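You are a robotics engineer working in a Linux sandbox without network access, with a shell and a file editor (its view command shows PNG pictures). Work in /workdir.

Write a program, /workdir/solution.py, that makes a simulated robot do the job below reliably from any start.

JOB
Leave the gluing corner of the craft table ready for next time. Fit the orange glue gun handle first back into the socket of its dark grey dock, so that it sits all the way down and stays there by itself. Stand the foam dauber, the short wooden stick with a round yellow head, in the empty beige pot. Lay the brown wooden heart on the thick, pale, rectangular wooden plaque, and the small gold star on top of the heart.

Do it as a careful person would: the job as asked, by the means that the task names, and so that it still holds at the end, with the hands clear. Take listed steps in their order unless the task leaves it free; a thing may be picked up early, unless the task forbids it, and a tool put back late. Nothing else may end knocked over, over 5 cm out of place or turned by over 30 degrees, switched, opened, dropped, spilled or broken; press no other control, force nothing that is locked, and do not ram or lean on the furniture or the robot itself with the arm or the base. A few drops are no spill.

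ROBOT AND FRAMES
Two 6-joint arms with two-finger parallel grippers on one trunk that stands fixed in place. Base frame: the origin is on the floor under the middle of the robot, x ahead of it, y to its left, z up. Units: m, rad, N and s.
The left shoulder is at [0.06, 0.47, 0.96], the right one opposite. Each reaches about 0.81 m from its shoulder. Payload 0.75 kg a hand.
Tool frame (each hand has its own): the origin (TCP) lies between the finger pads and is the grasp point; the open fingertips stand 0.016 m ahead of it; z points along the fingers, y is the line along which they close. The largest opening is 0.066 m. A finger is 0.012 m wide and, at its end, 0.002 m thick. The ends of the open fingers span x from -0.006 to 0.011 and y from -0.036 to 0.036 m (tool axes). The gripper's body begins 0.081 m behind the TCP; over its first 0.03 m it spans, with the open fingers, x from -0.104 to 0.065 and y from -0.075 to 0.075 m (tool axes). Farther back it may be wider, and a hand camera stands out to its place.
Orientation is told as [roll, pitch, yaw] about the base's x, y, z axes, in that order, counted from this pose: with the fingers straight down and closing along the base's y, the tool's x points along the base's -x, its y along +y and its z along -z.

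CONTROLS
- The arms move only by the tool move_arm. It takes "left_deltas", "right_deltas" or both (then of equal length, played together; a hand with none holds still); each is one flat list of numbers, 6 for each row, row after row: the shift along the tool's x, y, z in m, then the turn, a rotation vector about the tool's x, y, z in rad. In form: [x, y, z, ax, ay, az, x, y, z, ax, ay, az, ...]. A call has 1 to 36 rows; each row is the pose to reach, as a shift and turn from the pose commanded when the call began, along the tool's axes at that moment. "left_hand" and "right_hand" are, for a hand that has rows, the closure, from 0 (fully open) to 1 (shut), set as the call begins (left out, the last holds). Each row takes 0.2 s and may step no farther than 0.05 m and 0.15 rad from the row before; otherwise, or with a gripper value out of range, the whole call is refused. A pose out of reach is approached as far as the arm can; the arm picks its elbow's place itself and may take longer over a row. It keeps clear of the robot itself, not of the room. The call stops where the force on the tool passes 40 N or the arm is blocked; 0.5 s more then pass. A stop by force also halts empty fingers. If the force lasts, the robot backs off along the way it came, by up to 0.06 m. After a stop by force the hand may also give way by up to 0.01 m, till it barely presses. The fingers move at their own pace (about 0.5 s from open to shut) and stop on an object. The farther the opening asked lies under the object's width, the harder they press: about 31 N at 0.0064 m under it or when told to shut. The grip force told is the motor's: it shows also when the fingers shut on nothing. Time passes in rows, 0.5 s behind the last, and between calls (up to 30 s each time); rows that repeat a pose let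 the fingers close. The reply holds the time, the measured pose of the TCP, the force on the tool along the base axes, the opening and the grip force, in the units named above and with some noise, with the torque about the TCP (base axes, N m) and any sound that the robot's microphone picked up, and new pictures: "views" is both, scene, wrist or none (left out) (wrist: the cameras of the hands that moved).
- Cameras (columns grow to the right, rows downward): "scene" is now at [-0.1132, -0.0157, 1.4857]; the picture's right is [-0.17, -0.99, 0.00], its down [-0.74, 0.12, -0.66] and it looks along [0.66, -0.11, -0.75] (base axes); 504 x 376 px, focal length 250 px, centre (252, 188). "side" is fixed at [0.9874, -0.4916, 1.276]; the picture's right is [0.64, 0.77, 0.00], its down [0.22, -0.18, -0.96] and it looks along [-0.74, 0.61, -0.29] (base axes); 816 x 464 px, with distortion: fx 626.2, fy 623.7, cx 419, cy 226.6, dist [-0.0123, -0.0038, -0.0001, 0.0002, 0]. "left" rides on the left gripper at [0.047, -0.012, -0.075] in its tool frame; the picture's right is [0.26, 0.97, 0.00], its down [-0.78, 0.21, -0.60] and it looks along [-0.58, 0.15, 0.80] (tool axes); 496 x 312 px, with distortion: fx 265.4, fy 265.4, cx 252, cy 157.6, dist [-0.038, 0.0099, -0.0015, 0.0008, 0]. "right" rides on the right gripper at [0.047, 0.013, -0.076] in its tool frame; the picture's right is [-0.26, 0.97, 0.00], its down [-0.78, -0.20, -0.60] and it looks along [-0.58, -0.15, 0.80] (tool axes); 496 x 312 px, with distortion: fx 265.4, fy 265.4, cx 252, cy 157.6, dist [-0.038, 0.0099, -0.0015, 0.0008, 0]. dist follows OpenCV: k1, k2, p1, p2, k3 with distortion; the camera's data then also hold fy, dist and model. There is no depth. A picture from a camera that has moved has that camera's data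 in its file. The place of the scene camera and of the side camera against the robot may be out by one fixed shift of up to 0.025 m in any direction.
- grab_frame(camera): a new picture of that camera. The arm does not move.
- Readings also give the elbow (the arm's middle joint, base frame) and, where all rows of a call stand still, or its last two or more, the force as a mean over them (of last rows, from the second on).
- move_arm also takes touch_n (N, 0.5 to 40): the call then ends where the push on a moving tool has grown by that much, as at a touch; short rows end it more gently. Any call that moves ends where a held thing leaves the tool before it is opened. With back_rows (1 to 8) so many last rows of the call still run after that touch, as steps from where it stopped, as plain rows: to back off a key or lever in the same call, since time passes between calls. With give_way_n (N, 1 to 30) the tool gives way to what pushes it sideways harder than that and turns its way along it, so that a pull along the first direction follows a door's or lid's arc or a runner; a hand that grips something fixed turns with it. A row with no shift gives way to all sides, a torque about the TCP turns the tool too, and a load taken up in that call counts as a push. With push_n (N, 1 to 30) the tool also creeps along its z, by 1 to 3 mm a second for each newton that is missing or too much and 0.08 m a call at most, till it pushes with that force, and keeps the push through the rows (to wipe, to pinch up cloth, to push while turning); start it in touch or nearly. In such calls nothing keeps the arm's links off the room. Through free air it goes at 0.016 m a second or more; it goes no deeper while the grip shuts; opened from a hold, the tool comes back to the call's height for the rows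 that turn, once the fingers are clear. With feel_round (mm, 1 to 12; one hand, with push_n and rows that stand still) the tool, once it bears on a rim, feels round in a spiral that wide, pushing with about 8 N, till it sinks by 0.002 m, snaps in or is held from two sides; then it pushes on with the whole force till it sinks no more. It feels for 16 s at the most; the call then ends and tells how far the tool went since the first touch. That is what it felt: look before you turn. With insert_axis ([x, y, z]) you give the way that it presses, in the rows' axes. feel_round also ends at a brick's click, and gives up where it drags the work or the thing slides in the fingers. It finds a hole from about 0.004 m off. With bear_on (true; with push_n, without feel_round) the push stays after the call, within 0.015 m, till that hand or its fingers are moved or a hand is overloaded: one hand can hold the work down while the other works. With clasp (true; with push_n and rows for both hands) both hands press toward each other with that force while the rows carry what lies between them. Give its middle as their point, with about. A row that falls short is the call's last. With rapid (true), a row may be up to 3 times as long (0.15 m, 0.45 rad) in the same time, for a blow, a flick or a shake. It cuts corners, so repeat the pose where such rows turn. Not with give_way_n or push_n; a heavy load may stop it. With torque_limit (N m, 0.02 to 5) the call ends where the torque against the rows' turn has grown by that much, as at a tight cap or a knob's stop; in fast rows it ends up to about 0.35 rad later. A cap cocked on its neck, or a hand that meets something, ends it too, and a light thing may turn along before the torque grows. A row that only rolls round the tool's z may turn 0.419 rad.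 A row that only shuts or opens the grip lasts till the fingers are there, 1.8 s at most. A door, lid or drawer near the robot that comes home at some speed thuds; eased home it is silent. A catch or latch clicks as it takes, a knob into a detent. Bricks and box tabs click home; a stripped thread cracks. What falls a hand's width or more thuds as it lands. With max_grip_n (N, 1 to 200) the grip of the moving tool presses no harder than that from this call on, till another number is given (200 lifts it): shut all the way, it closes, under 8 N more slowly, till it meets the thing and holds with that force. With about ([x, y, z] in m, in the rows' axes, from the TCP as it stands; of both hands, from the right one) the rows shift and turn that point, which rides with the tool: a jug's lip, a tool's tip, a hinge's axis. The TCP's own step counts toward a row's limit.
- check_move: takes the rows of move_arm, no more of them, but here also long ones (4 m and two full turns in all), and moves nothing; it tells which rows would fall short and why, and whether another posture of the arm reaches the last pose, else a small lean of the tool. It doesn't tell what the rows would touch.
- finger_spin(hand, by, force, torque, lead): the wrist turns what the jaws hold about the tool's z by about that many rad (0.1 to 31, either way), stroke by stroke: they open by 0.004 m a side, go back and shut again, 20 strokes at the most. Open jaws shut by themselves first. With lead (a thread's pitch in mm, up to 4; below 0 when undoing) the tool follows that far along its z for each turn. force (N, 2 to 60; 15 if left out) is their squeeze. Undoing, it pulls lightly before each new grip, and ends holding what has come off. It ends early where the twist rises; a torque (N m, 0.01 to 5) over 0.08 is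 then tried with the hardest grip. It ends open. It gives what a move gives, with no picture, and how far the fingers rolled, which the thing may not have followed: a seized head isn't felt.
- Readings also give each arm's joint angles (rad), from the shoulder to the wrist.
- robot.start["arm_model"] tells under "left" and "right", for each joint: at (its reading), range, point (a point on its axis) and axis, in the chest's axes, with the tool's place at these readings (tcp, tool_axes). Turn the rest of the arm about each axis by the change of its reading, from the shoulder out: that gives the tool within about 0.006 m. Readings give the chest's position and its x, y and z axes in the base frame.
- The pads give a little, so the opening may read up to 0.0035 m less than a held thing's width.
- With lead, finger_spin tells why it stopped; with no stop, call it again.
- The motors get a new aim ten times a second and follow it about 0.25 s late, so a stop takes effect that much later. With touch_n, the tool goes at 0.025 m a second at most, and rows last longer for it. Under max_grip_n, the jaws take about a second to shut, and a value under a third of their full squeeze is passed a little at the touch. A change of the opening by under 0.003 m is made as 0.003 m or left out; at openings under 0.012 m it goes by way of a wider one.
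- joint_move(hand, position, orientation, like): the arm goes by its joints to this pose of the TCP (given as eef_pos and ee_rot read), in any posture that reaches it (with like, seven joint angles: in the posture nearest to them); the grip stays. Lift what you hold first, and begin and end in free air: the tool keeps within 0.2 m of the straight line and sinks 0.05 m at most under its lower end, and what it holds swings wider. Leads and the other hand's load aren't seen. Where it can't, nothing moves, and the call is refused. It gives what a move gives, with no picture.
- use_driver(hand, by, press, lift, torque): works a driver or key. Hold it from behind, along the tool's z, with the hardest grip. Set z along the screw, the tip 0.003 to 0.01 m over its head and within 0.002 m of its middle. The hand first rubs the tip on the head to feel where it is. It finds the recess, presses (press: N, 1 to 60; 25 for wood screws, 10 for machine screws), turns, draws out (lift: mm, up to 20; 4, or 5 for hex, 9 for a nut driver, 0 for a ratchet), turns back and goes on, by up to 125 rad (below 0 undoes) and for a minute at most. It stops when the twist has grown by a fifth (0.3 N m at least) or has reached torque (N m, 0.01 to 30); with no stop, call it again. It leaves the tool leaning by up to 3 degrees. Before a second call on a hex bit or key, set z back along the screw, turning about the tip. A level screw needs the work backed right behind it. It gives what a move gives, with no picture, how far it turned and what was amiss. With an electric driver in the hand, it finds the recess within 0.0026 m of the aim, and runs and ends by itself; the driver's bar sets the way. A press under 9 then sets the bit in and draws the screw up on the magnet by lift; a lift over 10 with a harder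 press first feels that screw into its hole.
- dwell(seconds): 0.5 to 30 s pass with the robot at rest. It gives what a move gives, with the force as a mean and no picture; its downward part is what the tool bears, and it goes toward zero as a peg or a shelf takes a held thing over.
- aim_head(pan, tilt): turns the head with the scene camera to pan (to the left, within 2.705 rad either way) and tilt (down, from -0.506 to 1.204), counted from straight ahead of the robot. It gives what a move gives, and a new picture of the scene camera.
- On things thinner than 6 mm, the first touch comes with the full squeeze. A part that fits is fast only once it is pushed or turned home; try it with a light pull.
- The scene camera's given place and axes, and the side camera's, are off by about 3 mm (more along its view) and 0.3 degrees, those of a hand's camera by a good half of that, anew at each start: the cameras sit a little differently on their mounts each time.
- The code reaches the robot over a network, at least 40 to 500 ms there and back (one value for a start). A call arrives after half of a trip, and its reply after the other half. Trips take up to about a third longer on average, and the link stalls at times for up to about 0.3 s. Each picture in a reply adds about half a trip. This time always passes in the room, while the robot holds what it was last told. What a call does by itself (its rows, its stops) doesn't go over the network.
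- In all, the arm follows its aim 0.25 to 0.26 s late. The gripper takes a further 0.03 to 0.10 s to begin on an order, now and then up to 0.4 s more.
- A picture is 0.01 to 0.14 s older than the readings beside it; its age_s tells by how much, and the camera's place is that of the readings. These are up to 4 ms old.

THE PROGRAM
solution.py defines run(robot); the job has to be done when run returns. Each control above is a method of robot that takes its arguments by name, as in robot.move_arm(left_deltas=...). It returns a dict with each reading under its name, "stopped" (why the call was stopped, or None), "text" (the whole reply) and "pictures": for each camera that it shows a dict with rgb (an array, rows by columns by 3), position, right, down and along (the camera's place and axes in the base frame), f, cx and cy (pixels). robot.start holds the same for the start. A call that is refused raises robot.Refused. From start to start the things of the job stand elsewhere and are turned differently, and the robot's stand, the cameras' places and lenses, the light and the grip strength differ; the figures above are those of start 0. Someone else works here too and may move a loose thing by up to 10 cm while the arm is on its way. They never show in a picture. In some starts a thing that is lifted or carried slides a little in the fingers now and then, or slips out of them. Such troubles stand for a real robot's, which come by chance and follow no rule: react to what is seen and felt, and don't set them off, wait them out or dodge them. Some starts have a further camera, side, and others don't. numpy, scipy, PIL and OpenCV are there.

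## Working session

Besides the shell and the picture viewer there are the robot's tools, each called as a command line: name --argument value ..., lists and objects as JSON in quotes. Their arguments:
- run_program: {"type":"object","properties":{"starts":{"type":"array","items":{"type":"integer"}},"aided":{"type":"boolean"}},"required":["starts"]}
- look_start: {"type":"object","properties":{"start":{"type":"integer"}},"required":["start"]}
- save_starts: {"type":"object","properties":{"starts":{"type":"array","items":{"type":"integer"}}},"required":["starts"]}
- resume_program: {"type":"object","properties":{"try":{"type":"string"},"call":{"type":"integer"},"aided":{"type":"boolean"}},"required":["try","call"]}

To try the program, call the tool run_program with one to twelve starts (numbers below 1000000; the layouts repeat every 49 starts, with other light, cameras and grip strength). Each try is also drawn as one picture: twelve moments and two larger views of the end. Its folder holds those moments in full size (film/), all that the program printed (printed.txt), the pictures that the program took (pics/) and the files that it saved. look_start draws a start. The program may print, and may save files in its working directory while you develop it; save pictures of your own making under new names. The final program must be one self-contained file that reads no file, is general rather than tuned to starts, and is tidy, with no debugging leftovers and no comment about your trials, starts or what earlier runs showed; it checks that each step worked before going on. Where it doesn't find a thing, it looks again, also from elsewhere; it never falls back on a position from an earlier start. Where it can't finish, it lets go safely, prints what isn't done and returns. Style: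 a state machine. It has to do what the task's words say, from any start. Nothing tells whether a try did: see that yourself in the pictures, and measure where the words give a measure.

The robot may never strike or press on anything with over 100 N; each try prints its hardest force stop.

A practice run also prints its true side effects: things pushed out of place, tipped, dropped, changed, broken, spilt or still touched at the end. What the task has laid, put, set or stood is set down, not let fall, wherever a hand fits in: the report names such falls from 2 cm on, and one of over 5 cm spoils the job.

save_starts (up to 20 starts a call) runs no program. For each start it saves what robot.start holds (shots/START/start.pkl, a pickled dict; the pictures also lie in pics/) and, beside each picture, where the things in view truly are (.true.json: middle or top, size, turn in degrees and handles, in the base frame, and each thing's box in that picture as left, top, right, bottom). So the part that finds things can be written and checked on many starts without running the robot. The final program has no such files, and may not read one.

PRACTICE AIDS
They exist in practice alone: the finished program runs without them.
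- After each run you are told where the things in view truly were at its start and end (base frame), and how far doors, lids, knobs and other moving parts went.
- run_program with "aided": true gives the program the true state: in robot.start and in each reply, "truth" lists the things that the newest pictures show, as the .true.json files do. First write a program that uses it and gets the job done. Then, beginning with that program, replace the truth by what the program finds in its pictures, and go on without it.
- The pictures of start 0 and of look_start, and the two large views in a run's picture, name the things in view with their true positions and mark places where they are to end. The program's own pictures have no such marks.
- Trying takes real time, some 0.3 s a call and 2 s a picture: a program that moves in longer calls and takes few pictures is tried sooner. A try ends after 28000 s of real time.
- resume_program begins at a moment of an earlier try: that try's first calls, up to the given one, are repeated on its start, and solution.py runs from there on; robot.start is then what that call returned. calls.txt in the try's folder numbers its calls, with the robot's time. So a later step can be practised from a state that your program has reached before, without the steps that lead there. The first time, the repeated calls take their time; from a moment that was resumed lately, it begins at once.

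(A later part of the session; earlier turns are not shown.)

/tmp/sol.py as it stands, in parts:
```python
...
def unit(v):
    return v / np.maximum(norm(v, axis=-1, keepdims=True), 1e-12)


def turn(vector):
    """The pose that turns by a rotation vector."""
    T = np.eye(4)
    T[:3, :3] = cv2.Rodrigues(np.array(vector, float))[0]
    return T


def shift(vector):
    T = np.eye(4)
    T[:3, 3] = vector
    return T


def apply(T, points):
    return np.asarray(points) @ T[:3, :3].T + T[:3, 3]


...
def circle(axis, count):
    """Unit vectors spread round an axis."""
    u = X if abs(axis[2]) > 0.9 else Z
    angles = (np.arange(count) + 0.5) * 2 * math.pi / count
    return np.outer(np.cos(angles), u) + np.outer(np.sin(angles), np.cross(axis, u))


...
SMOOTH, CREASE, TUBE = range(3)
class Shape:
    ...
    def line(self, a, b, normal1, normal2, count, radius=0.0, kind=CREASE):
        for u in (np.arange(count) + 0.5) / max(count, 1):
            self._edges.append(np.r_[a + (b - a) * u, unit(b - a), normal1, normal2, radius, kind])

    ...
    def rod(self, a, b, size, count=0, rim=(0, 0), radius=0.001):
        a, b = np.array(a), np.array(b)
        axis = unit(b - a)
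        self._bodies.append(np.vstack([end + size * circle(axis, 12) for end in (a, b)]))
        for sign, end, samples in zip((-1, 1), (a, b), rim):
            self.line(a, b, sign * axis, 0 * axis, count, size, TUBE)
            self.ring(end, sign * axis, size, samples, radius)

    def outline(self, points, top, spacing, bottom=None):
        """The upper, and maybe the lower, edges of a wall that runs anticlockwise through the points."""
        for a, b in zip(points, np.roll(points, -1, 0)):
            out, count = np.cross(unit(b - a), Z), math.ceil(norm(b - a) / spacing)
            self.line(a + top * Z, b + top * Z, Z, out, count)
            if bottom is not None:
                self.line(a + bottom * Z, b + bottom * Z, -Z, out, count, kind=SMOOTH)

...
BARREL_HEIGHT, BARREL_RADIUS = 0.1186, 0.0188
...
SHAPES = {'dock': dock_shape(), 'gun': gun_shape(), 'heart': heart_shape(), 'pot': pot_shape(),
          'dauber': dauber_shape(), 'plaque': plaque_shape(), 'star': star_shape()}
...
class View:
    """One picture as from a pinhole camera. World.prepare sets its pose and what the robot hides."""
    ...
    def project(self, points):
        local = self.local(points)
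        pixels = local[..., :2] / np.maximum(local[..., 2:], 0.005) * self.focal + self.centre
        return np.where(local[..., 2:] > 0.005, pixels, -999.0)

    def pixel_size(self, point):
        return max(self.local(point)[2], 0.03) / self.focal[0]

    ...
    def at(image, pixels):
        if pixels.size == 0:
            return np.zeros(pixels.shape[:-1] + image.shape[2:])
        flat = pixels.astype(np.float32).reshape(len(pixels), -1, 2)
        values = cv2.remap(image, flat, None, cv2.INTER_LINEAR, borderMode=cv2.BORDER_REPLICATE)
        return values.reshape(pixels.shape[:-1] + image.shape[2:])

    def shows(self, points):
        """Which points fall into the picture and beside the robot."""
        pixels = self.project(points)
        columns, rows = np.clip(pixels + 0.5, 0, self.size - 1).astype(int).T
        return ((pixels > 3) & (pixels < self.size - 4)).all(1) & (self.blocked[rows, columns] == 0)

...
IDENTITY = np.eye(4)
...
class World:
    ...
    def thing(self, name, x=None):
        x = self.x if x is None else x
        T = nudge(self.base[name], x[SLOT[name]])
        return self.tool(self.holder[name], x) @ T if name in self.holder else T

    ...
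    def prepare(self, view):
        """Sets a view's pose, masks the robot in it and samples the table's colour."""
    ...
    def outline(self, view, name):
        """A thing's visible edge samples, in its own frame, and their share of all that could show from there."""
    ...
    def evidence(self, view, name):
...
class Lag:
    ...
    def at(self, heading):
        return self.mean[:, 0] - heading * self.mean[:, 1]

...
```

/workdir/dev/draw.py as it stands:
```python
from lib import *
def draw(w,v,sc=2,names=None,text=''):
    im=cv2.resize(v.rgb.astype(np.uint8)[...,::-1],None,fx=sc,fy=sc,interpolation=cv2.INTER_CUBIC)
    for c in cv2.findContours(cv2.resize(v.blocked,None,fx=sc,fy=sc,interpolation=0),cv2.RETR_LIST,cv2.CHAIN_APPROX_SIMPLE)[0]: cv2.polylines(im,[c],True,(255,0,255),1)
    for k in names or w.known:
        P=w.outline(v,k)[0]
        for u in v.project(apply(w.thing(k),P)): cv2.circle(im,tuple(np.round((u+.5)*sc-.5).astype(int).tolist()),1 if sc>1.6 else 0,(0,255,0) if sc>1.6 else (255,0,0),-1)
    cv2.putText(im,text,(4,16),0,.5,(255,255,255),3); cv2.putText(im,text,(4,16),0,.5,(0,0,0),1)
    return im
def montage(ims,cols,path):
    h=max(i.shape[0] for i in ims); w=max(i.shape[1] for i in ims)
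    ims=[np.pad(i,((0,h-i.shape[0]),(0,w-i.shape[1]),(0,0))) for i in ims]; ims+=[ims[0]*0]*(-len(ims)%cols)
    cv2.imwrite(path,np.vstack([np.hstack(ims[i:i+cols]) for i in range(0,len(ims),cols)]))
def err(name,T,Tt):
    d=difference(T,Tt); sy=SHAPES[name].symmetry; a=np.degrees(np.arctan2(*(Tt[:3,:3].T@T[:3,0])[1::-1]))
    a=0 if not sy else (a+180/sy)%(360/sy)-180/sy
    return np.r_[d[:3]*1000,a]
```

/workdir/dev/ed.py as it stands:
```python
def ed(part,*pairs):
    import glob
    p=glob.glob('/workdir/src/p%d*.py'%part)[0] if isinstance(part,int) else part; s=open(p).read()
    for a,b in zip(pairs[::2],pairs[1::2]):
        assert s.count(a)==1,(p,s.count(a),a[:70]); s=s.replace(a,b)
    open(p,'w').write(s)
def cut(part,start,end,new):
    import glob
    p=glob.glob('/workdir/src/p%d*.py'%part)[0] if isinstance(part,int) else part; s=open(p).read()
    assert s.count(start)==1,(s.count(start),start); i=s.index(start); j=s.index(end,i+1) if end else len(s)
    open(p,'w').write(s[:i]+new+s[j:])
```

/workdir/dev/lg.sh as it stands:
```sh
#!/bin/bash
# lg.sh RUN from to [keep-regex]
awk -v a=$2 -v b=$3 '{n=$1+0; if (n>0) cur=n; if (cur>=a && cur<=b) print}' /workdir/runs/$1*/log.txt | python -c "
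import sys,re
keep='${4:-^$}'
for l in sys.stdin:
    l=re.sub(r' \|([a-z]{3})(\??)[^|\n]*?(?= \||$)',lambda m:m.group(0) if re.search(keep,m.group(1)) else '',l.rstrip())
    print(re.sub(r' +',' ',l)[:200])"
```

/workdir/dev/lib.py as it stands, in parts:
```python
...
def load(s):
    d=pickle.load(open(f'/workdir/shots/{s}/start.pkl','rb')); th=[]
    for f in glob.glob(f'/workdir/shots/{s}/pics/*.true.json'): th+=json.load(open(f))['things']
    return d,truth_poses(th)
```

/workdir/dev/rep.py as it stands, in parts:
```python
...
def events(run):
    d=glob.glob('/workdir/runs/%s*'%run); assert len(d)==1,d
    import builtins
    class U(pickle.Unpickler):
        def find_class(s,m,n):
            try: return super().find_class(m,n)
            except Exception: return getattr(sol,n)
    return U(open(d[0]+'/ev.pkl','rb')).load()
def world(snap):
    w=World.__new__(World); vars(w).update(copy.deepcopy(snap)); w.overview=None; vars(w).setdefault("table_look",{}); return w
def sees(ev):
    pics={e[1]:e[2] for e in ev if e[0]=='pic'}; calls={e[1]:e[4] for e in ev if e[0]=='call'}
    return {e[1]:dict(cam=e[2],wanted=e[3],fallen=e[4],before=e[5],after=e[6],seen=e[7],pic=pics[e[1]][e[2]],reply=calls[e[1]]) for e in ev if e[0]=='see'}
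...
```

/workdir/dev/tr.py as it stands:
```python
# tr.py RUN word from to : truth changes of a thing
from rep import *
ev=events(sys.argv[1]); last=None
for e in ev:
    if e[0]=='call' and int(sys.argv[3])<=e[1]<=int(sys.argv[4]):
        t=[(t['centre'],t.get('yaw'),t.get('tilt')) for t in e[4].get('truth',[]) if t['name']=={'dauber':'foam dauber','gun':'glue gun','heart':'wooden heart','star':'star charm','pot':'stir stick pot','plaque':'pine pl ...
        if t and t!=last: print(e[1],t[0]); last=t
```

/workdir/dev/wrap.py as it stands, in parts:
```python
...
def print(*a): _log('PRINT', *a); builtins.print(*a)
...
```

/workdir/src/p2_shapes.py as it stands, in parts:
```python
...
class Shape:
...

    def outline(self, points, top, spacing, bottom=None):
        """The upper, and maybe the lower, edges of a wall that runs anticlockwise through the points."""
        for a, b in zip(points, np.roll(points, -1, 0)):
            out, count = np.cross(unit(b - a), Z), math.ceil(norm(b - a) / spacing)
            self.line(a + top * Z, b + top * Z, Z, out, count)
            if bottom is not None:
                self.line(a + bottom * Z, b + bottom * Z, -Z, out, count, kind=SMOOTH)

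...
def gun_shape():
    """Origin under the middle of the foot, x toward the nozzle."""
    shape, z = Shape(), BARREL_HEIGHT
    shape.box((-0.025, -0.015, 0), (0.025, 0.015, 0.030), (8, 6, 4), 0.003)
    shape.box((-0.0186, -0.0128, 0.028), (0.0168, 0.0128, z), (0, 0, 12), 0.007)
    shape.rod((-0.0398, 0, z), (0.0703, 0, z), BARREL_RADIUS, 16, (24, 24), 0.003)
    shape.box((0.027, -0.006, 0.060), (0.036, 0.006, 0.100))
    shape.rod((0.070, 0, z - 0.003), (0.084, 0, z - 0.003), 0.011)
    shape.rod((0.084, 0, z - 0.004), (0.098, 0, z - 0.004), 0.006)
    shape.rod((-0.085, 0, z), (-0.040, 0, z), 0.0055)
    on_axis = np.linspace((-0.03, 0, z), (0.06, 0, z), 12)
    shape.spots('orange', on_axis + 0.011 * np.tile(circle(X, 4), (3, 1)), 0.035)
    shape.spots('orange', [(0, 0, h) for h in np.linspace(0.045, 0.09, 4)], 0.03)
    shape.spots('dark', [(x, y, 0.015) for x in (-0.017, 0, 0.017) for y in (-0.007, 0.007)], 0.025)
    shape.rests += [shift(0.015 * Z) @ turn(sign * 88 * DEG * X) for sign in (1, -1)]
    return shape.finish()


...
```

```bash
cd /workdir; dev/lg.sh 020_start11 18 75 '^$' | cut -c1-170 | head -70; cd dev; PYTHONPATH=.:$PYTHONPATH python tr.py 020_start11 gun 20 180;  PYTHONPATH=.:$PYTHONPATH python tr.py 020_start11 dauber 1 180
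```

```text
 18 SEE right 0.2s |GUN 28 72 74 d0.1,0.3
 19 t64 r to [571.5 -76.8 989.4] err [ 0.2 0.9 -0. ] 0.1deg F [-16 -8 -1] w 66.0
 20 t66 r to [573.9 -73.5 981.7] err [-0.7 0.1 -0.3] 0.2deg F [-19 -11 -1] w 66.0
GRIP (116s) gun
 21 fingers right -> 37.0 force 33.2 ([0.571, -0.051, 0.929], -180.0, 3)
 22 t71 r to [ 573.5 -70.4 1011.5] err [ -0.2 0.1 -12.4] 1.3deg F [ 5 2 -10] w 34.7
CARRY (124s) gun
 23 SEE right 0.6s |GUN 35 46 56 d2.0,1.0
 24 t75 r to [ 464.5 -12.3 1027.2] err [ 1.1 -1.2 2.9] 0.8deg F [19 16 -1] w 33.7
LOWER (132s) gun
 25 t79 l to [ 375.1 151.5 1048.2] err [-1.4 1. -2.9] 0.7deg F [-3 4 3] w 66.0
 26 SEE left 0.9s |GUN 75 64 99 d16.8,5.5
 27 SEE right 1.2s |GUN 46 93 99 d46.3,24.0
 29 t90 r to [ 446.9 -5.4 1015.9] err [-1. 0.4 -2.7] 0.8deg F [-13 -8 -2] w 33.7
 30 SEE left 1.0s |GUN? 72 25 45 d0.0,0.0
 31 SEE right 0.1s |GUN 54 82 99 d1.0,0.6
 32 t95 r to [ 448.4 -5.8 1011.8] err [0.4 0.4 2.3] 0.3deg F [7 5 1] w 33.7
 33 SEE left 1.0s |GUN 86 58 77 d44.3,29.6
 34 SEE right 0.2s |GUN? 19 33 98 d0.1,0.0
 36 t105 r to [ 440.6 14.2 1006.7] err [-0.6 1.2 1.2] 0.5deg F [ 0 -2 -5] w 33.7
 37 t108 r to [ 440.6 14.5 1004.9] err [-0.4 1.6 4.2] 0.9deg F [ 9 9 11] w 33.7
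 38 t109 r to [ 440.6 14.9 1004.8] err [-0.4 2.1 7.1] 1.1deg F [ 8 8 12] w 33.7
RELEASE (194s) gun
 39 fingers right -> 66.0 force 1.0 ([0.461, 0.024, 0.932], -167.0, 17)
 40 t114 r to [ 428.1 -3.6 1035.5] err [-0.6 -0.4 7.2] 0.2deg F [15 15 1] w 65.7
 41 t116 r to [ 396. -52. 1107.6] err [-0.5 -1.2 3.8] 0.4deg F [14 14 4] w 65.7
 42 SEE right 0.1s |GUN? 11 31 59 d0.0,0.0
 43 SEE left 2.8s |GUN 99 57 83 d196.8,10.2
 44 t125 l to [ 302.8 474.4 1198.5] err [-1.8 4.3 2.7] 1.3deg F [ 1 -2 -10] w 66.0
 45 t128 r to [ 524.6 -251. 1115.4] err [0.2 1. 5. ] 1.1deg F [10 7 1] w 65.7
 46 SEE right 3.0s |GUN? 99 14 5 d0.4,0.1
 47 t137 r to [ 476.1 -74.6 1102.2] err [-1.6 4.5 -7. ] 0.6deg F [ -9 -21 -6] w 65.7
 48 SEE right 2.4s |GUN? 99 19 35 d0.7,0.1
PLAN (243s) gun
SEARCH (243s) gun
 50 t149 r to [ 298.7 -473.9 1197.6] err [-6. -3.9 1.7] 1.3deg F [10 0 9] w 65.7
 51 SEE scene 2.4s |DOC 99 80 88 d0.3,0.0 |HEA 99 77 99 d0.1,0.0 |POT 99 77 99 d0.2,0.0 |DAU 99 82 99 d0.2,0.0 |PLA 99 85 99 d0.1,0.0 |STA 99 51 63 d0.1,0.1
 52 t156 r to [ 489.8 -209.4 999. ] err [-1. -1.3 -0.3] 0.2deg F [-15 -9 -4] w 65.7
 53 SEE right 1.5s
 54 t162 r to [ 514.4 -121.8 994.1] err [-0.9 -0.7 -4.9] 0.8deg F [0 0 4] w 65.7
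 55 SEE right 8.0s
 56 t173 r to [ 410.7 -121.6 1025.1] err [-0.2 -0.4 8.2] 1.0deg F [14 12 2] w 65.7
 57 SEE right 12.6s
 58 t190 r to [ 303. -473.8 1198.3] err [-1.7 -3.8 2.5] 1.0deg F [ 1 1 -10] w 65.7
 59 t195 l to [517.7 39.1 998.1] err [-0.7 -2.2 -0. ] 0.4deg F [-18 15 -4] w 66.0
 60 SEE left 7.9s
 61 t208 l to [ 301.5 475.3 1198. ] err [-3.1 5.2 2.1] 1.1deg F [13 -2 11] w 66.0
 63 t216 r to [ 684.8 -250. 1034.4] err [ 1.9 -0.2 -4.8] 0.3deg F [-16 -7 -2] w 65.7
 64 SEE right 5.5s
 66 t229 r to [ 299.7 -474.5 1199.1] err [-4.9 -4.5 3.3] 0.9deg F [11 1 11] w 65.7
 67 t234 l to [ 421. 93. 1000.8] err [1.7 0.6 2.1] 0.4deg F [-13 12 -3] w 66.0
 68 SEE left 12.1s
 69 t251 l to [ 301.4 473.9 1196.3] err [-3.2 3.9 0.4] 1.0deg F [13 -2 10] w 66.0
 70 t254 r to [ 347.1 -208.2 1016.4] err [-0.9 -2.2 -0.4] 0.9deg F [ 1 -1 5] w 65.7
 71 SEE right 8.7s
 72 t267 r to [ 300.7 -472.8 1200. ] err [-4. -2.8 4.1] 1.7deg F [ -1 2 -10] w 65.7
 73 t271 l to [ 324.9 87.9 1016.9] err [-1.1 0.3 0.2] 0.2deg F [-12 18 -6] w 66.0
 74 SEE left 6.0s
 75 t281 l to [519.2 171.1 996.4] err [ 0.4 0.1 -2.2] 0.6deg F [-20 10 -5] w 66.0
20 ([0.57, -0.053, 0.928], -180.0, 0)
21 ([0.571, -0.051, 0.929], -180.0, 3)
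22 ([0.572, -0.056, 0.939], 180.0, 4)
23 ([0.572, -0.056, 0.94], 180.0, 4)
24 ([0.464, 0.002, 0.953], -170.0, 3)
25 ([0.463, 0.002, 0.953], -170.0, 3)
26 ([0.463, 0.001, 0.953], -170.0, 3)
27 ([0.462, 0.001, 0.953], -170.0, 3)
28 ([0.457, 0.015, 0.95], -159.0, 6)
29 ([0.45, 0.029, 0.947], -149.0, 14)
32 ([0.452, 0.029, 0.943], -149.0, 15)
34 ([0.452, 0.029, 0.942], -149.0, 15)
35 ([0.452, 0.023, 0.936], -157.0, 8)
36 ([0.452, 0.018, 0.934], -165.0, 14)
37 ([0.452, 0.017, 0.932], -167.0, 14)
38 ([0.452, 0.018, 0.932], -167.0, 14)
39 ([0.461, 0.024, 0.932], -167.0, 17)
40 ([0.45, 0.035, 0.915], -179.0, 55)
143 ([0.367, 0.044, 0.878], 123.0, 89)
1 ([0.35, 0.096, 0.91], -156.0, 0)
143 ([0.255, 0.61, 0.108], -158.0, 34)
144 ([0.272, 0.712, 0.015], 165.0, 97)
145 ([0.272, 0.712, 0.014], 165.0, 97)
```

```bash
cd /workdir/dev; S=1.0 C=3 PYTHONPATH=.:$PYTHONPATH python rep.py 020_start11 23 26 27 30 33 42 43 46 51
```

```text
(no output)
```

View /tmp/v.png

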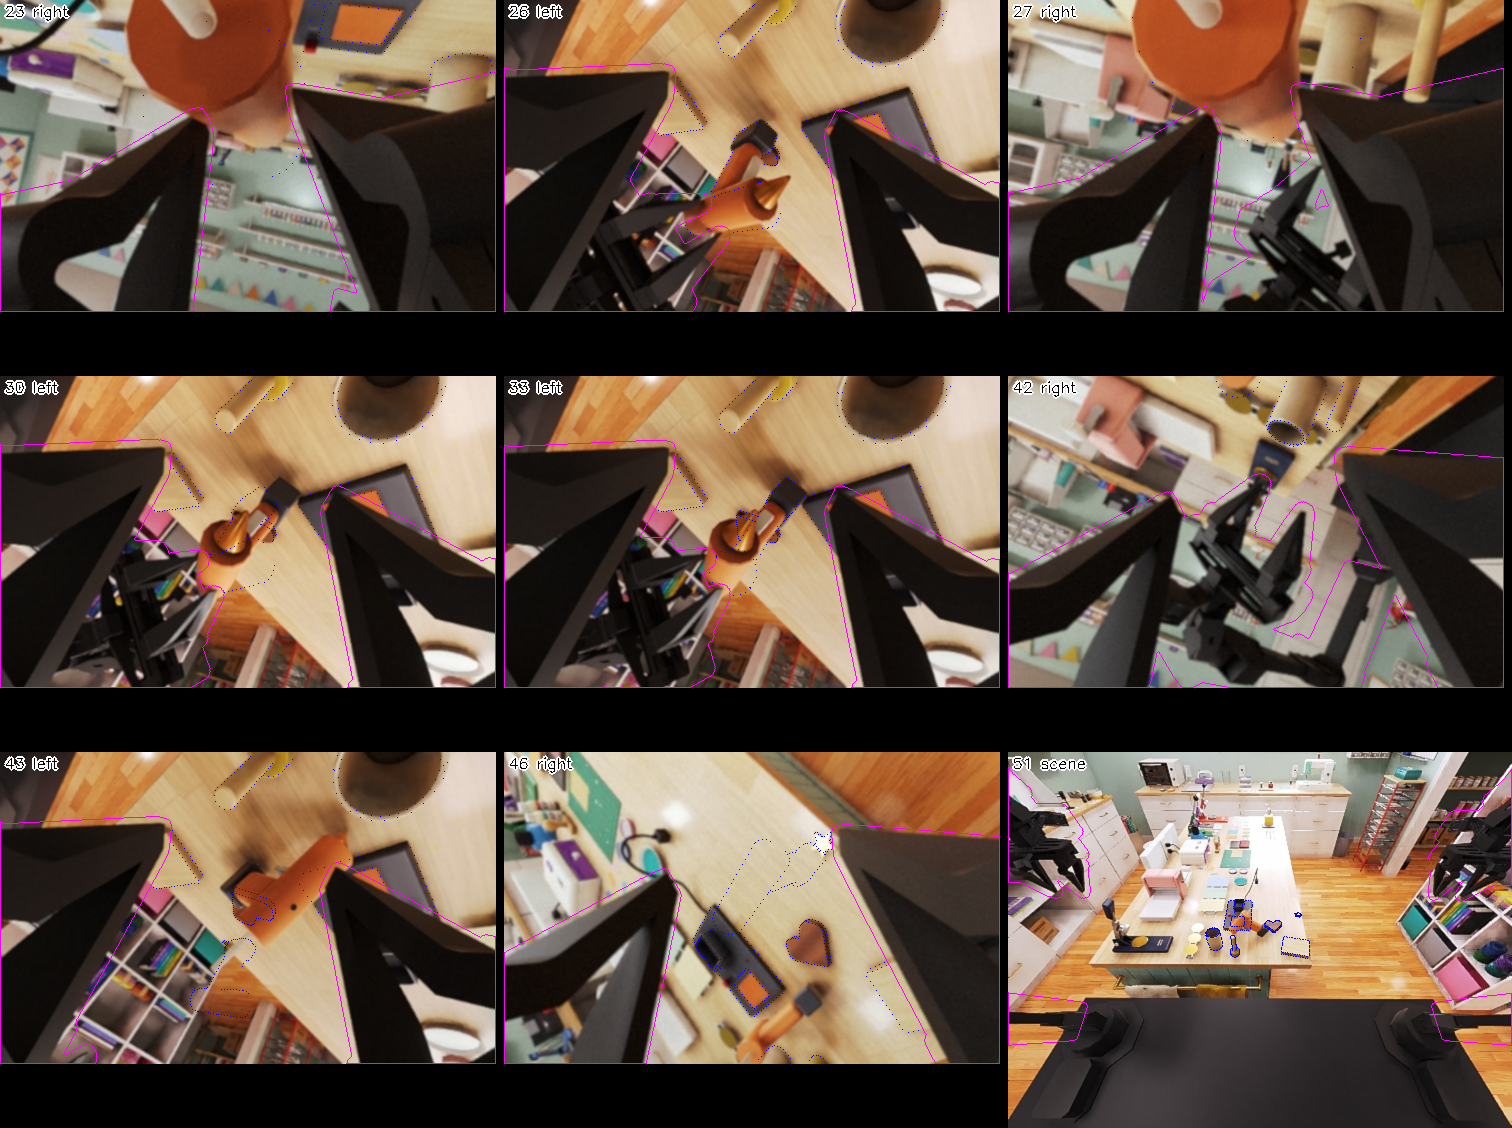

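```bash
cd /workdir; grep "leg\|PRINT\|push" runs/020_start9/log.txt | cut -c1-150; dev/lg.sh 020_start9 1 999 '^$' | grep -B7 -A9 -m1 "STOPPED stopped in row 9" | cut -c1-150; cd dev; PYTHONPATH=.:$PYTHONPATH python tr.py 020_start9 gun 20 60
```

```text
  leg gun right relay to [490.  -5. 860.] z-axis [0. 0. 1.] tilt 46 at [ -9.    1.4 121.8] roll -24 q [0.55, 0.64, 1.08, 0.58, 0.8, -1.46]
PRINT GRIP: the right arm was stopped: stopped in row 11 (right hand): the held thing left the tool; the commanded pose is now the measured one
  leg gun right relay to [490.  -5. 860.] z-axis [0. 0. 1.] tilt 46 at [  1.    1.4 121.8] roll -24 q [0.55, 0.62, 1.11, 0.56, 0.78, -1.43]
  leg gun left  tilt 51 at [ 19.6  -0.7 122.1] roll -12 q [-0.6, 0.67, 1.07, -0.88, 1.02, 1.06]
  leg dauber left  tilt 30 at [-0.2  0.3 94.7] roll 0 q [-0.82, 0.48, 1.33, -0.15, 0.83, 0.3]
  leg gun left relay to [440. 195. 860.] z-axis [0. 0. 1.] tilt 46 at [  1.    1.4 121.8] roll -24 q [-0.65, 0.57, 1.16, 0.23, 0.64, -0.93]
  leg gun left  tilt 46 at [ 33.6  -0.1 118.8] roll 36 q [-0.96, 0.58, 1.19, 0.77, 1.61, 0.27]
PRINT LOWER: the gun has caught on the rim
PRINT LOWER: the gun has caught on the rim
PRINT LOWER: the left arm was stopped: stopped in row 9 (left hand): the force on the tool passed its limit at 40 N (the readings are from after the s
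PRINT CARRY: the left arm was stopped: stopped in row 4 (left hand): the force on the tool passed its limit at 40 N (the readings are from after the s
PRINT CARRY: the left arm was stopped: stopped in row 5 (left hand): the force on the tool passed its limit at 40 N (the readings are from after the s
PRINT CARRY: the left arm was stopped: stopped in row 4 (left hand): the force on the tool passed its limit at 40 N (the readings are from after the s
  leg gun left relay to [415.  95. 860.] z-axis [0. 0. 1.] tilt 13 at [ 52.6  -2.4 119.1] roll -8 q [-0.35, 0.57, 1.32, -0.21, 1.12, 0.4]
  leg gun left relay to [490. 195. 860.] z-axis [0. 0. 1.] tilt 16 at [ 12.6  -0.5 121. ] roll 12 q [-0.83, 0.41, 1.29, -0.02, 1.17, 0.93]
  leg gun left  tilt 51 at [ 13.5   0.2 117.6] roll 12 q [-0.91, 0.54, 1.32, 0.9, 1.43, 1.05]
  leg dauber left  tilt 30 at [-0.2  0.3 94.7] roll -0 q [-0.82, 0.48, 1.33, -0.15, 0.82, 0.29]
  leg heart right  tilt 5 at [-10.6  -0.2  18.2] roll -0 q [0.96, 0.73, 1.07, 0.09, 1.36, -1.76]
PRINT CARRY: the right arm was stopped: stopped in row 8 (right hand): the held thing left the tool; the commanded pose is now the measured one
  leg heart right  tilt 9 at [10.6 -0.2 18.2] roll 7 q [0.88, 0.67, 1.17, -0.01, 1.46, -2.27]
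  leg star right  tilt 10 at [-5.   1.6 16.1] roll -0 q [0.68, 0.71, 1.13, -0.14, 1.2, -2.2]
  leg star right  tilt 30 at [-1.8 -0.6 18. ] roll -0 q [0.57, 0.79, 1.04, -0.09, 0.79, 0.16]
LOWER (698s) gun
 167 t459 r to [ 408.9 43. 1027.3] err [2.5 1.4 4.2] 1.2deg F [-5 -8 1] w 65.8
 168 SEE right 0.9s |DOC 60 65 99 d0.1,0.0 |GUN 75 58 99 d32.2,15.8
 169 SEE left 0.8s |DOC 21 73 99 d0.1,0.0 |GUN 46 39 93 d0.4,0.4
 170 t467 l to [ 612.6 97.7 1040.8] err [ 1.3 -0.4 1.7] 0.1deg F [-19 9 -7] w 37.5
 171 SEE right 0.8s |DOC 64 77 99 d0.2,0.0 |GUN 62 44 99 d4.2,1.9
 172 SEE left 0.8s |DOC 21 57 66 d0.1,0.0 |GUN 47 44 90 d0.3,0.2
 STOPPED stopped in row 9 (left hand): the force on the tool passed its limit at 40 N (the readings are from after the stop); the commanded pose is no
 173 t473 l to [ 611.1 98.6 1050.8] err [-0.4 0.4 20.7] 2.7deg F [-8 3 -3] w 37.5
PRINT LOWER: the left arm was stopped: stopped in row 9 (left hand): the force on the tool passed its limit at 40 N (the readings are from after the s
RECOVER (732s) gun
 174 t476 l to [ 611.2 98.9 1045.2] err [ 0.2 0.2 -10.6] 1.2deg F [-16 9 -5] w 37.5
CARRY (736s) gun
 175 t482 r to [ 296.7 -473.2 1200.1] err [-7.6 -3. 4.9] 2.8deg F [10 0 8] w 65.8
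 176 SEE left 0.7s |GUN 47 46 88 d2.0,1.4
 STOPPED stopped in row 4 (left hand): the force on the tool passed its limit at 40 N (the readings are from after the stop); the commanded pose is no
 177 t487 l to [ 603. 88.8 1037.8] err [117.5 95.2 18.4] 1.7deg F [-30 16 -12] w 37.5
20 ([0.57, -0.054, 0.928], 180.0, 0)
21 ([0.573, -0.052, 0.929], -179.0, 2)
22 ([0.563, -0.064, 0.929], 179.0, 4)
23 ([0.567, -0.064, 0.928], 179.0, 0)
37 ([0.57, -0.063, 0.929], 179.0, 2)
38 ([0.566, -0.062, 0.953], 179.0, 1)
39 ([0.567, -0.062, 0.953], 179.0, 1)
40 ([0.494, 0.005, 0.972], -170.0, 4)
41 ([0.494, 0.005, 0.973], -170.0, 4)
43 ([0.494, 0.005, 0.974], -170.0, 4)
44 ([0.495, 0.001, 0.944], -171.0, 3)
46 ([0.495, 0.0, 0.943], -171.0, 3)
47 ([0.491, 0.002, 0.937], -170.0, 1)
50 ([0.492, 0.001, 0.932], -170.0, 0)
51 ([0.493, 0.001, 0.928], -171.0, 1)
52 ([0.494, 0.001, 0.928], -171.0, 0)Traceback (most recent call last):
  File "<string>", line 6, in <module>
    print(re.sub(r' +',' ',l)[:200])
    ~~~~~^^^^^^^^^^^^^^^^^^^^^^^^^^^
BrokenPipeError: [Errno 32] Broken pipe
```

```bash
cd /workdir; dev/lg.sh 020_start9 64 112 'gun|doc' | cut -c1-170 | grep -v " to \[" ; cd dev; PYTHONPATH=.:$PYTHONPATH python tr.py 020_start9 gun 66 180
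```

```text
GRIP (314s) gun
 66 fingers left -> 36.6 force 33.2 ([0.494, 0.001, 0.928], -171.0, 0)
CARRY (321s) gun
 68 SEE left 0.1s |GUN 24 95 99 d1.6,0.7
LOWER (335s) gun
 72 SEE right 0.3s |DOC 73 78 98 d0.4,0.1 |GUN 75 85 97 d5.7,1.7
 73 SEE left 0.7s |DOC? 0 0 0 d0.2,0.0 |GUN 33 96 78 d2.9,0.4
 76 SEE right 0.3s |DOC 79 77 99 d0.4,0.1 |GUN 72 84 99 d2.3,0.5
 77 SEE left 0.1s |DOC? 0 0 0 d0.0,0.0 |GUN 36 82 75 d0.2,0.5
 79 SEE right 0.2s |DOC 72 79 99 d0.2,0.0 |GUN 75 90 98 d0.7,0.4
 80 SEE left 0.5s |DOC? 0 0 0 d0.0,0.0 |GUN 29 85 58 d2.8,0.8
RELEASE (378s) gun
 83 fingers left -> 65.5 force 0.0 ([0.616, 0.101, 0.944], -90.0, 0)
 86 SEE left 0.1s |GUN 21 54 59 d4.4,4.0
 87 SEE right 0.1s |doc 78 77 99 d0.2,0.1 |GUN 99 72 95 d2.2,1.6
PLAN (392s) gun
 leg dauber left tilt 30 at [-0.2 0.3 94.7] roll 0 q [-0.82, 0.48, 1.33, -0.15, 0.83, 0.3]
REACH (395s) dauber
 90 SEE left 1.7s |doc 29 61 99 d0.2,0.0 |gun 77 80 72 d27.9,177.5 |DAU? 0 0 0 d0.1,0.0
PLAN (412s) dauber
SEARCH (412s) dauber
 93 SEE left 0.1s |doc 65 75 99 d0.1,0.0 |GUN 99 62 95 d0.1,0.0
PLAN (418s) dauber
REACH (421s) gun
 95 SEE left 0.2s |GUN 29 78 85 d0.2,0.1
 98 SEE left 0.1s |GUN 63 80 55 d0.2,0.0
 100 SEE left 0.1s |GUN 78 54 47 d0.3,0.2
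GRIP (445s) gun
 103 fingers left -> 37.0 force 33.0 ([0.616, 0.099, 0.945], -90.0, 2)
CARRY (452s) gun
 105 SEE left 0.5s |GUN 60 65 35 d3.6,1.7
LOWER (464s) gun
 108 SEE right 1.0s |doc 21 93 59 d0.2,0.1 |GUN 63 48 85 d3.2,1.8
 109 SEE left 0.2s |doc 19 87 99 d0.3,0.1 |GUN 77 70 98 d0.8,0.5
 111 SEE right 0.5s |doc 22 94 59 d0.1,0.0 |GUN? 67 41 66 d0.0,0.0
 112 SEE left 0.1s |doc? 11 51 59 d0.0,0.0 |GUN 72 78 95 d1.7,0.8
66 ([0.494, 0.001, 0.928], -171.0, 0)
67 ([0.493, 0.001, 0.955], -171.0, 1)
68 ([0.493, 0.001, 0.956], -171.0, 1)
69 ([0.534, 0.085, 1.006], -124.0, 15)
70 ([0.608, 0.096, 0.979], -90.0, 2)
71 ([0.608, 0.096, 0.977], -90.0, 2)
73 ([0.608, 0.096, 0.976], -90.0, 2)
74 ([0.615, 0.103, 0.995], -90.0, 0)
75 ([0.613, 0.103, 0.988], -90.0, 1)
76 ([0.613, 0.103, 0.987], -90.0, 1)
77 ([0.613, 0.103, 0.986], -90.0, 1)
78 ([0.612, 0.099, 0.976], -91.0, 0)
79 ([0.612, 0.099, 0.975], -91.0, 0)
81 ([0.615, 0.102, 0.957], -90.0, 1)
82 ([0.615, 0.101, 0.945], -90.0, 1)
83 ([0.616, 0.101, 0.944], -90.0, 0)
103 ([0.616, 0.099, 0.945], -90.0, 2)
104 ([0.614, 0.1, 0.987], -90.0, 2)
105 ([0.614, 0.1, 0.988], -90.0, 2)
106 ([0.446, 0.176, 0.967], -175.0, 1)
107 ([0.446, 0.177, 0.966], -175.0, 1)
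109 ([0.446, 0.177, 0.965], -175.0, 1)
110 ([0.444, 0.171, 0.946], -175.0, 1)
111 ([0.444, 0.171, 0.945], -175.0, 1)
113 ([0.444, 0.172, 0.937], -175.0, 0)
115 ([0.443, 0.172, 0.937], -175.0, 0)
116 ([0.444, 0.174, 0.931], -175.0, 0)
117 ([0.445, 0.173, 0.928], -175.0, 0)
132 ([0.45, 0.174, 0.928], -174.0, 1)
133 ([0.458, 0.174, 0.961], -175.0, 11)
135 ([0.492, 0.128, 0.994], 129.0, 17)
136 ([0.595, 0.09, 0.981], 88.0, 9)
137 ([0.597, 0.09, 0.981], 88.0, 9)
140 ([0.596, 0.086, 0.976], 90.0, 9)
141 ([0.596, 0.086, 0.977], 90.0, 9)
143 ([0.596, 0.086, 0.973], 90.0, 9)
145 ([0.596, 0.086, 0.972], 90.0, 9)
146 ([0.598, 0.085, 0.972], 88.0, 10)
147 ([0.599, 0.085, 0.986], 87.0, 9)
148 ([0.599, 0.085, 0.99], 87.0, 9)
150 ([0.593, 0.086, 0.991], 88.0, 9)
151 ([0.593, 0.086, 0.992], 88.0, 9)
152 ([0.593, 0.085, 0.992], 88.0, 9)
155 ([0.593, 0.086, 0.977], 88.0, 9)
157 ([0.593, 0.087, 0.976], 88.0, 9)
158 ([0.601, 0.09, 0.972], 85.0, 14)
160 ([0.602, 0.09, 0.972], 85.0, 14)
161 ([0.605, 0.093, 0.972], 82.0, 18)
162 ([0.607, 0.095, 0.989], 82.0, 18)
163 ([0.607, 0.095, 0.988], 82.0, 18)
164 ([0.607, 0.095, 0.986], 82.0, 19)
166 ([0.595, 0.09, 0.986], 82.0, 20)
167 ([0.594, 0.089, 0.984], 82.0, 20)
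170 ([0.616, 0.093, 0.988], 69.0, 10)
173 ([0.615, 0.093, 0.997], 69.0, 9)
174 ([0.615, 0.094, 0.992], 69.0, 10)
177 ([0.606, 0.084, 0.985], 69.0, 11)
178 ([0.61, 0.084, 0.987], 69.0, 11)
179 ([0.61, 0.084, 0.986], 69.0, 11)
180 ([0.595, 0.072, 0.975], 70.0, 12)
```

```bash
cd /workdir/dev; cat crop.py; cat > /tmp/n.py <<'EOF'
from rep import *
z=BARREL_HEIGHT
def tube(a,b,r0,r1,v,T,n=5):
    a,b=np.array(a),np.array(b); eye=apply(inv(T),v.eye); out=[]
    for u in np.linspace(0,1,n):
        p=a+(b-a)*u; o=unit(np.cross(b-a,eye-p)); out+=[p+s*o*(r0+(r1-r0)*u) for s in(1,-1)]
    return apply(T,out)
ims=[]
for run,ns in (('020_start9',[72,76,87]),('020_start23',None),('020_start25',None),('020_start24',None)):
    S=sees(events(run)); got=0
    for n in ns or S:
        s=S[n]; w=world(s['after'])
        if 'gun' not in w.known or s['cam']=='scene': continue
        v=View(s['cam'],s['pic']); w.prepare(v); e=w.evidence(v,'gun'); T=w.thing('gun')
        if not ns and (e.share<.75 or e.edges<.8 or v.pixel_size(T[:3,3]+.1*Z)>.001 or abs(unit(v.eye-T[:3,3]-.1*Z)@T[:3,0])>.6 or got>2): continue
        got+=1; sc=4
        im=cv2.resize(v.rgb.astype(np.uint8)[...,::-1],None,fx=sc,fy=sc,interpolation=cv2.INTER_CUBIC)
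        P=np.vstack([tube((.0703,0,z),(.098,0,z-.005),.012,.002,v,T),tube((-.085,0,z),(-.04,0,z),.0055,.0055,v,T),apply(T,w.outline(v,'gun')[0]),apply(T,SHAPES['gun'].solids.frames[3][:8])])
        for u in v.project(P): cv2.circle(im,tuple(np.round((u+.5)*sc-.5).astype(int).tolist()),2,(255,0,0),-1)
        c=(v.project(apply(T,[(0.005,0,.1)]))[0]*sc).astype(int); im=np.pad(im,((500,500),(500,500),(0,0)))
        ims.append(cv2.resize(im[c[1]+500-380:c[1]+500+380,c[0]+500-450:c[0]+500+450],None,fx=.55,fy=.55,interpolation=cv2.INTER_AREA))
montage(ims[:9],3,'/tmp/v.png'); print(len(ims))
EOF
PYTHONPATH=.:$PYTHONPATH python /tmp/n.py
```

```text
# crop.py RUN thing size call... : enlarged crops round a thing, with its outline
from rep import *
ev=events(sys.argv[1]); S=sees(ev); ims=[]; name=sys.argv[2]; r=float(sys.argv[3])
for n in map(int,sys.argv[4:]):
    s=S[n]; v=View(s['cam'],s['pic']); w=world(s[os.environ.get('M','after')]); w.prepare(v); T=w.thing(name); m=apply(T,SHAPES[name].solids.points.mean(0))
    c=v.project(m[None])[0]; k=150/(r/v.pixel_size(m)); A=np.array([[k,0,150-k*c[0]],[0,k,150-k*c[1]]])
    im=cv2.warpAffine(v.rgb.astype(np.uint8),A,(300,300),flags=cv2.INTER_CUBIC)
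    for p in v.project(apply(T,w.outline(v,name)[0])): cv2.circle(im,tuple((A@np.r_[p,1]).round().astype(int).tolist()),1,(0,0,255),-1)
    cv2.putText(im,'%d %s'%(n,s['cam']),(4,14),0,.5,(255,0,255),1); ims.append(im)
while len(ims)%min(5,len(sys.argv)-4): ims.append(ims[0]*0)
cv2.imwrite('/tmp/v.png',np.vstack([np.hstack(ims[i:i+5]) for i in range(0,len(ims),5)])[...,::-1])
4
```

View /tmp/v.png

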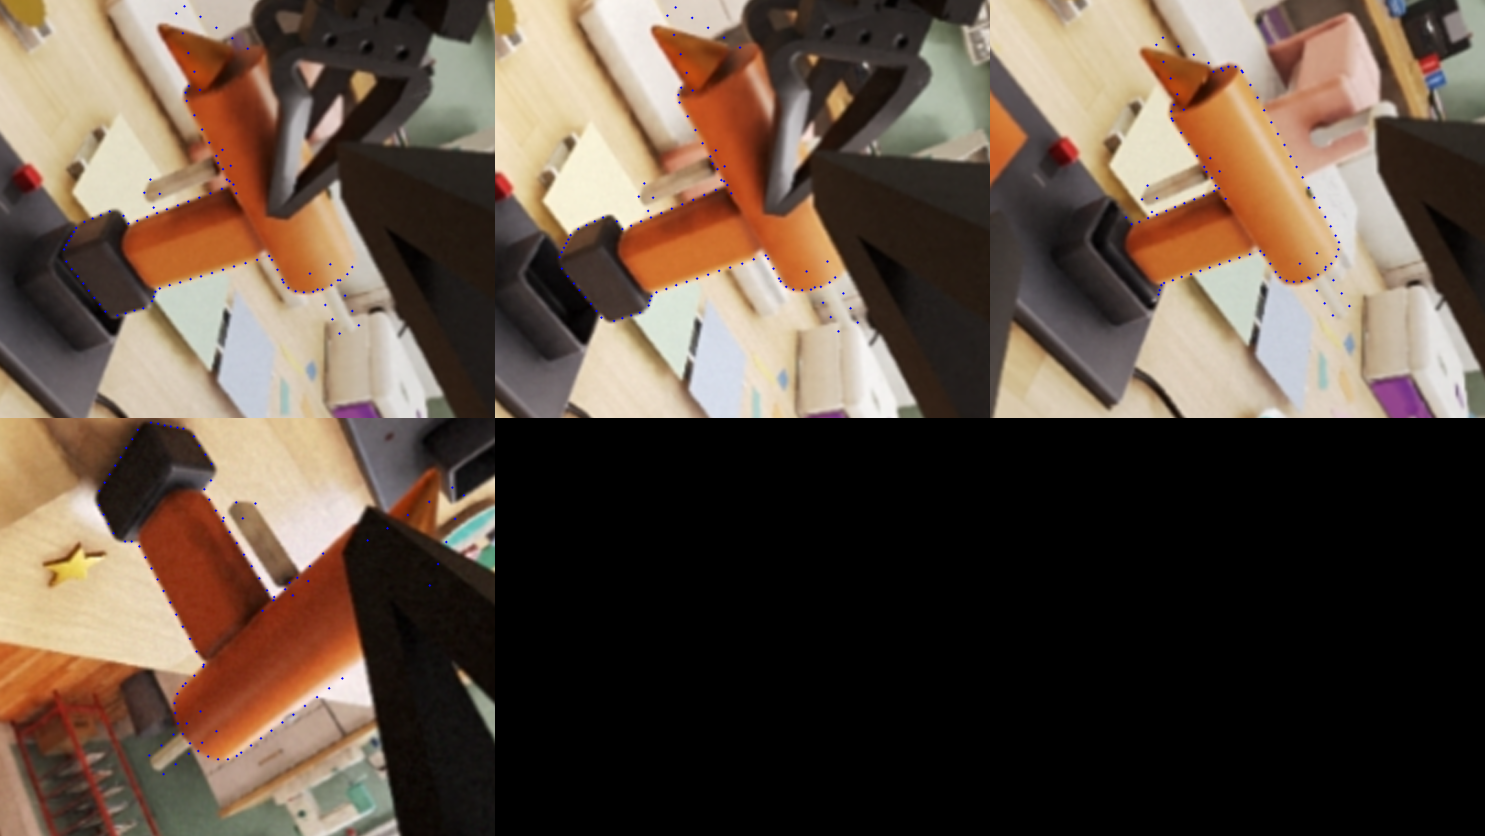

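```bash
cd /workdir/dev; cat > /tmp/n2.py <<'EOF'
from rep import *
from scipy.optimize import minimize
z=BARREL_HEIGHT; D=[]
for run in ['016_start12','016_start13','016_start17','017_start14','017_start16','019_start19','019_start20','019_start21','019_start22','020_start23','020_start24','020_start25','020_start26','014_start2','014_start5','014_start6','014_start8','014_start10']:
    for n,s in sees(events(run)).items():
        w=world(s['after'])
        if 'gun' not in w.known or 'gun' not in s['seen']: continue
        v=View(s['cam'],s['pic']); w.prepare(v); e=w.evidence(v,'gun'); T=w.thing('gun')
        if e.share>.5 and e.edges>.72 and v.shows(apply(T,[(.072,0,z),(.1,0,z-.015)])).all(): v._maps={}; D.append((run,n,v,T,w))
print(len(D)); pickle.dump(D,open('/tmp/D.pkl','wb'))
C=[d for d in D if d[2].pixel_size(d[3][:3,3]+.1*Z)<.0013]; print(len(C))
def score(p):
    dz0,r0,x1,dz1,r1=p/1000; a,b=np.array([.0703,0,z+dz0]),np.array([x1,0,z+dz1]); out=[]
    for _,_,v,T,w in C:
        eye=apply(inv(T),v.eye)
        if not -.35<unit(eye-a)[0]<.75: continue
        u=np.linspace(.2,.92,6)[:,None]; c=a+(b-a)*u; o=unit(np.cross(b-a,eye-c)); r=r0+(r1-r0)*u
        for sg in (1,-1):
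            px=v.project(apply(T,c+sg*o*r)); t=unit(px[-1]-px[0]); nr=t[::-1]*(1,-1)
            g=norm(v.at(v.image,px+.6*nr)-v.at(v.image,px-.6*nr),axis=1); out.append((g/(g+.05)).mean())
    return -np.mean(out)
best=min(((score(np.array([a,r,x,d,1.5])),a,r,x,d) for a in(-4,-1) for r in(10,12.5) for x in(98,104) for d in(-18,-14,-10,-6))); print(best)
p=np.r_[best[1:],1.5]; R=minimize(score,p,method='Nelder-Mead',options=dict(initial_simplex=np.vstack([p,p+np.diag([1.5,1,3,2,1])]),maxfev=250)); print(R.x,R.fun)
EOF
PYTHONPATH=.:$PYTHONPATH python /tmp/n2.py
```

```text
236
126
(np.float32(-0.6983317), -4, 12.5, 98, -14)
[ -2.508  12.234  97.07  -14.729   1.246] -0.7411980628967285
```

```bash
cd /workdir/dev; cat > /tmp/e.py <<'EOF'
from ed import *
ed(2,"""    def outline(self, points, top, spacing, bottom=None):""",'''    def cone(self, ends, sizes, count):
        """A cone whose ends are square to the x axis."""
        base, tip = (end + size * circle(X, 12) for end, size in zip(np.array(ends), sizes))
        faces = unit(np.cross(np.roll(base, -1, 0) - base, tip - base))
        self._bodies.append(np.vstack([base, tip]))
        for k in range(12):
            self.line(base[k], tip[k], faces[k - 1], faces[k], count, kind=SMOOTH)

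    def outline(self, points, top, spacing, bottom=None):''',
"""    shape.rod((0.070, 0, z - 0.003), (0.084, 0, z - 0.003), 0.011)
    shape.rod((0.084, 0, z - 0.004), (0.098, 0, z - 0.004), 0.006)
""","""    shape.cone([(0.0703, 0, z - 0.0025), (0.0971, 0, z - 0.0147)], (0.0122, 0.0013), 8)
""")
EOF
PYTHONPATH=.:$PYTHONPATH python /tmp/e.py; cat > /tmp/n3.py <<'EOF'
from rep import *
z=BARREL_HEIGHT; D=pickle.load(open('/tmp/D.pkl','rb')); M={'true':[],'flip':[],'sc':[]}; E=[]
for run,n,v,T,w in D:
    E.append(w.evidence(v,'gun').edges)
    for key,F in (('true',IDENTITY),('flip',shift(.0305*X)@turn(math.pi*Z))):
        P=apply(T@F,[(.077,0,z-.0055),(.081,0,z-.0073),(.085,0,z-.009)]); e=apply(inv(T@F),v.eye)
        if not (v.shows(P).all() and unit(e-(.07,0,z))[0]>-.5): continue
        r,g,b=np.log((v.at(v.rgb,v.project(P))+12)/(v.table_colour+12)).T; M['sc' if key=='true' and v.camera=='scene' else key]+=np.c_[r,r-g,g-b].tolist()
for k,m in M.items(): print(k,len(m)); print(np.percentile(m,[1,5,25,50,75,95,99],axis=0).T.round(2))
print(np.percentile(E,[0,10,50,90]))
EOF
PYTHONPATH=.:$PYTHONPATH python /tmp/n3.py
```

```text
true 381
[[-1.2  -0.88 -0.59 -0.46 -0.33 -0.07  0.19]
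 [ 0.01  0.31  0.55  0.6   0.66  0.71  0.75]
 [-0.05  0.39  0.53  0.6   0.69  0.75  0.83]]
flip 201
[[-0.87 -0.47 -0.01  0.03  0.06  0.09  0.1 ]
 [-0.07 -0.04 -0.02 -0.    0.03  0.48  0.74]
 [-0.19 -0.12 -0.06 -0.03 -0.01  0.32  0.49]]
sc 240
[[-0.56 -0.5  -0.39 -0.3  -0.23 -0.11 -0.1 ]
 [ 0.25  0.29  0.41  0.5   0.57  0.66  0.93]
 [ 0.26  0.34  0.48  0.6   0.69  0.9   0.98]]
[0.615 0.726 0.811 0.874]
```

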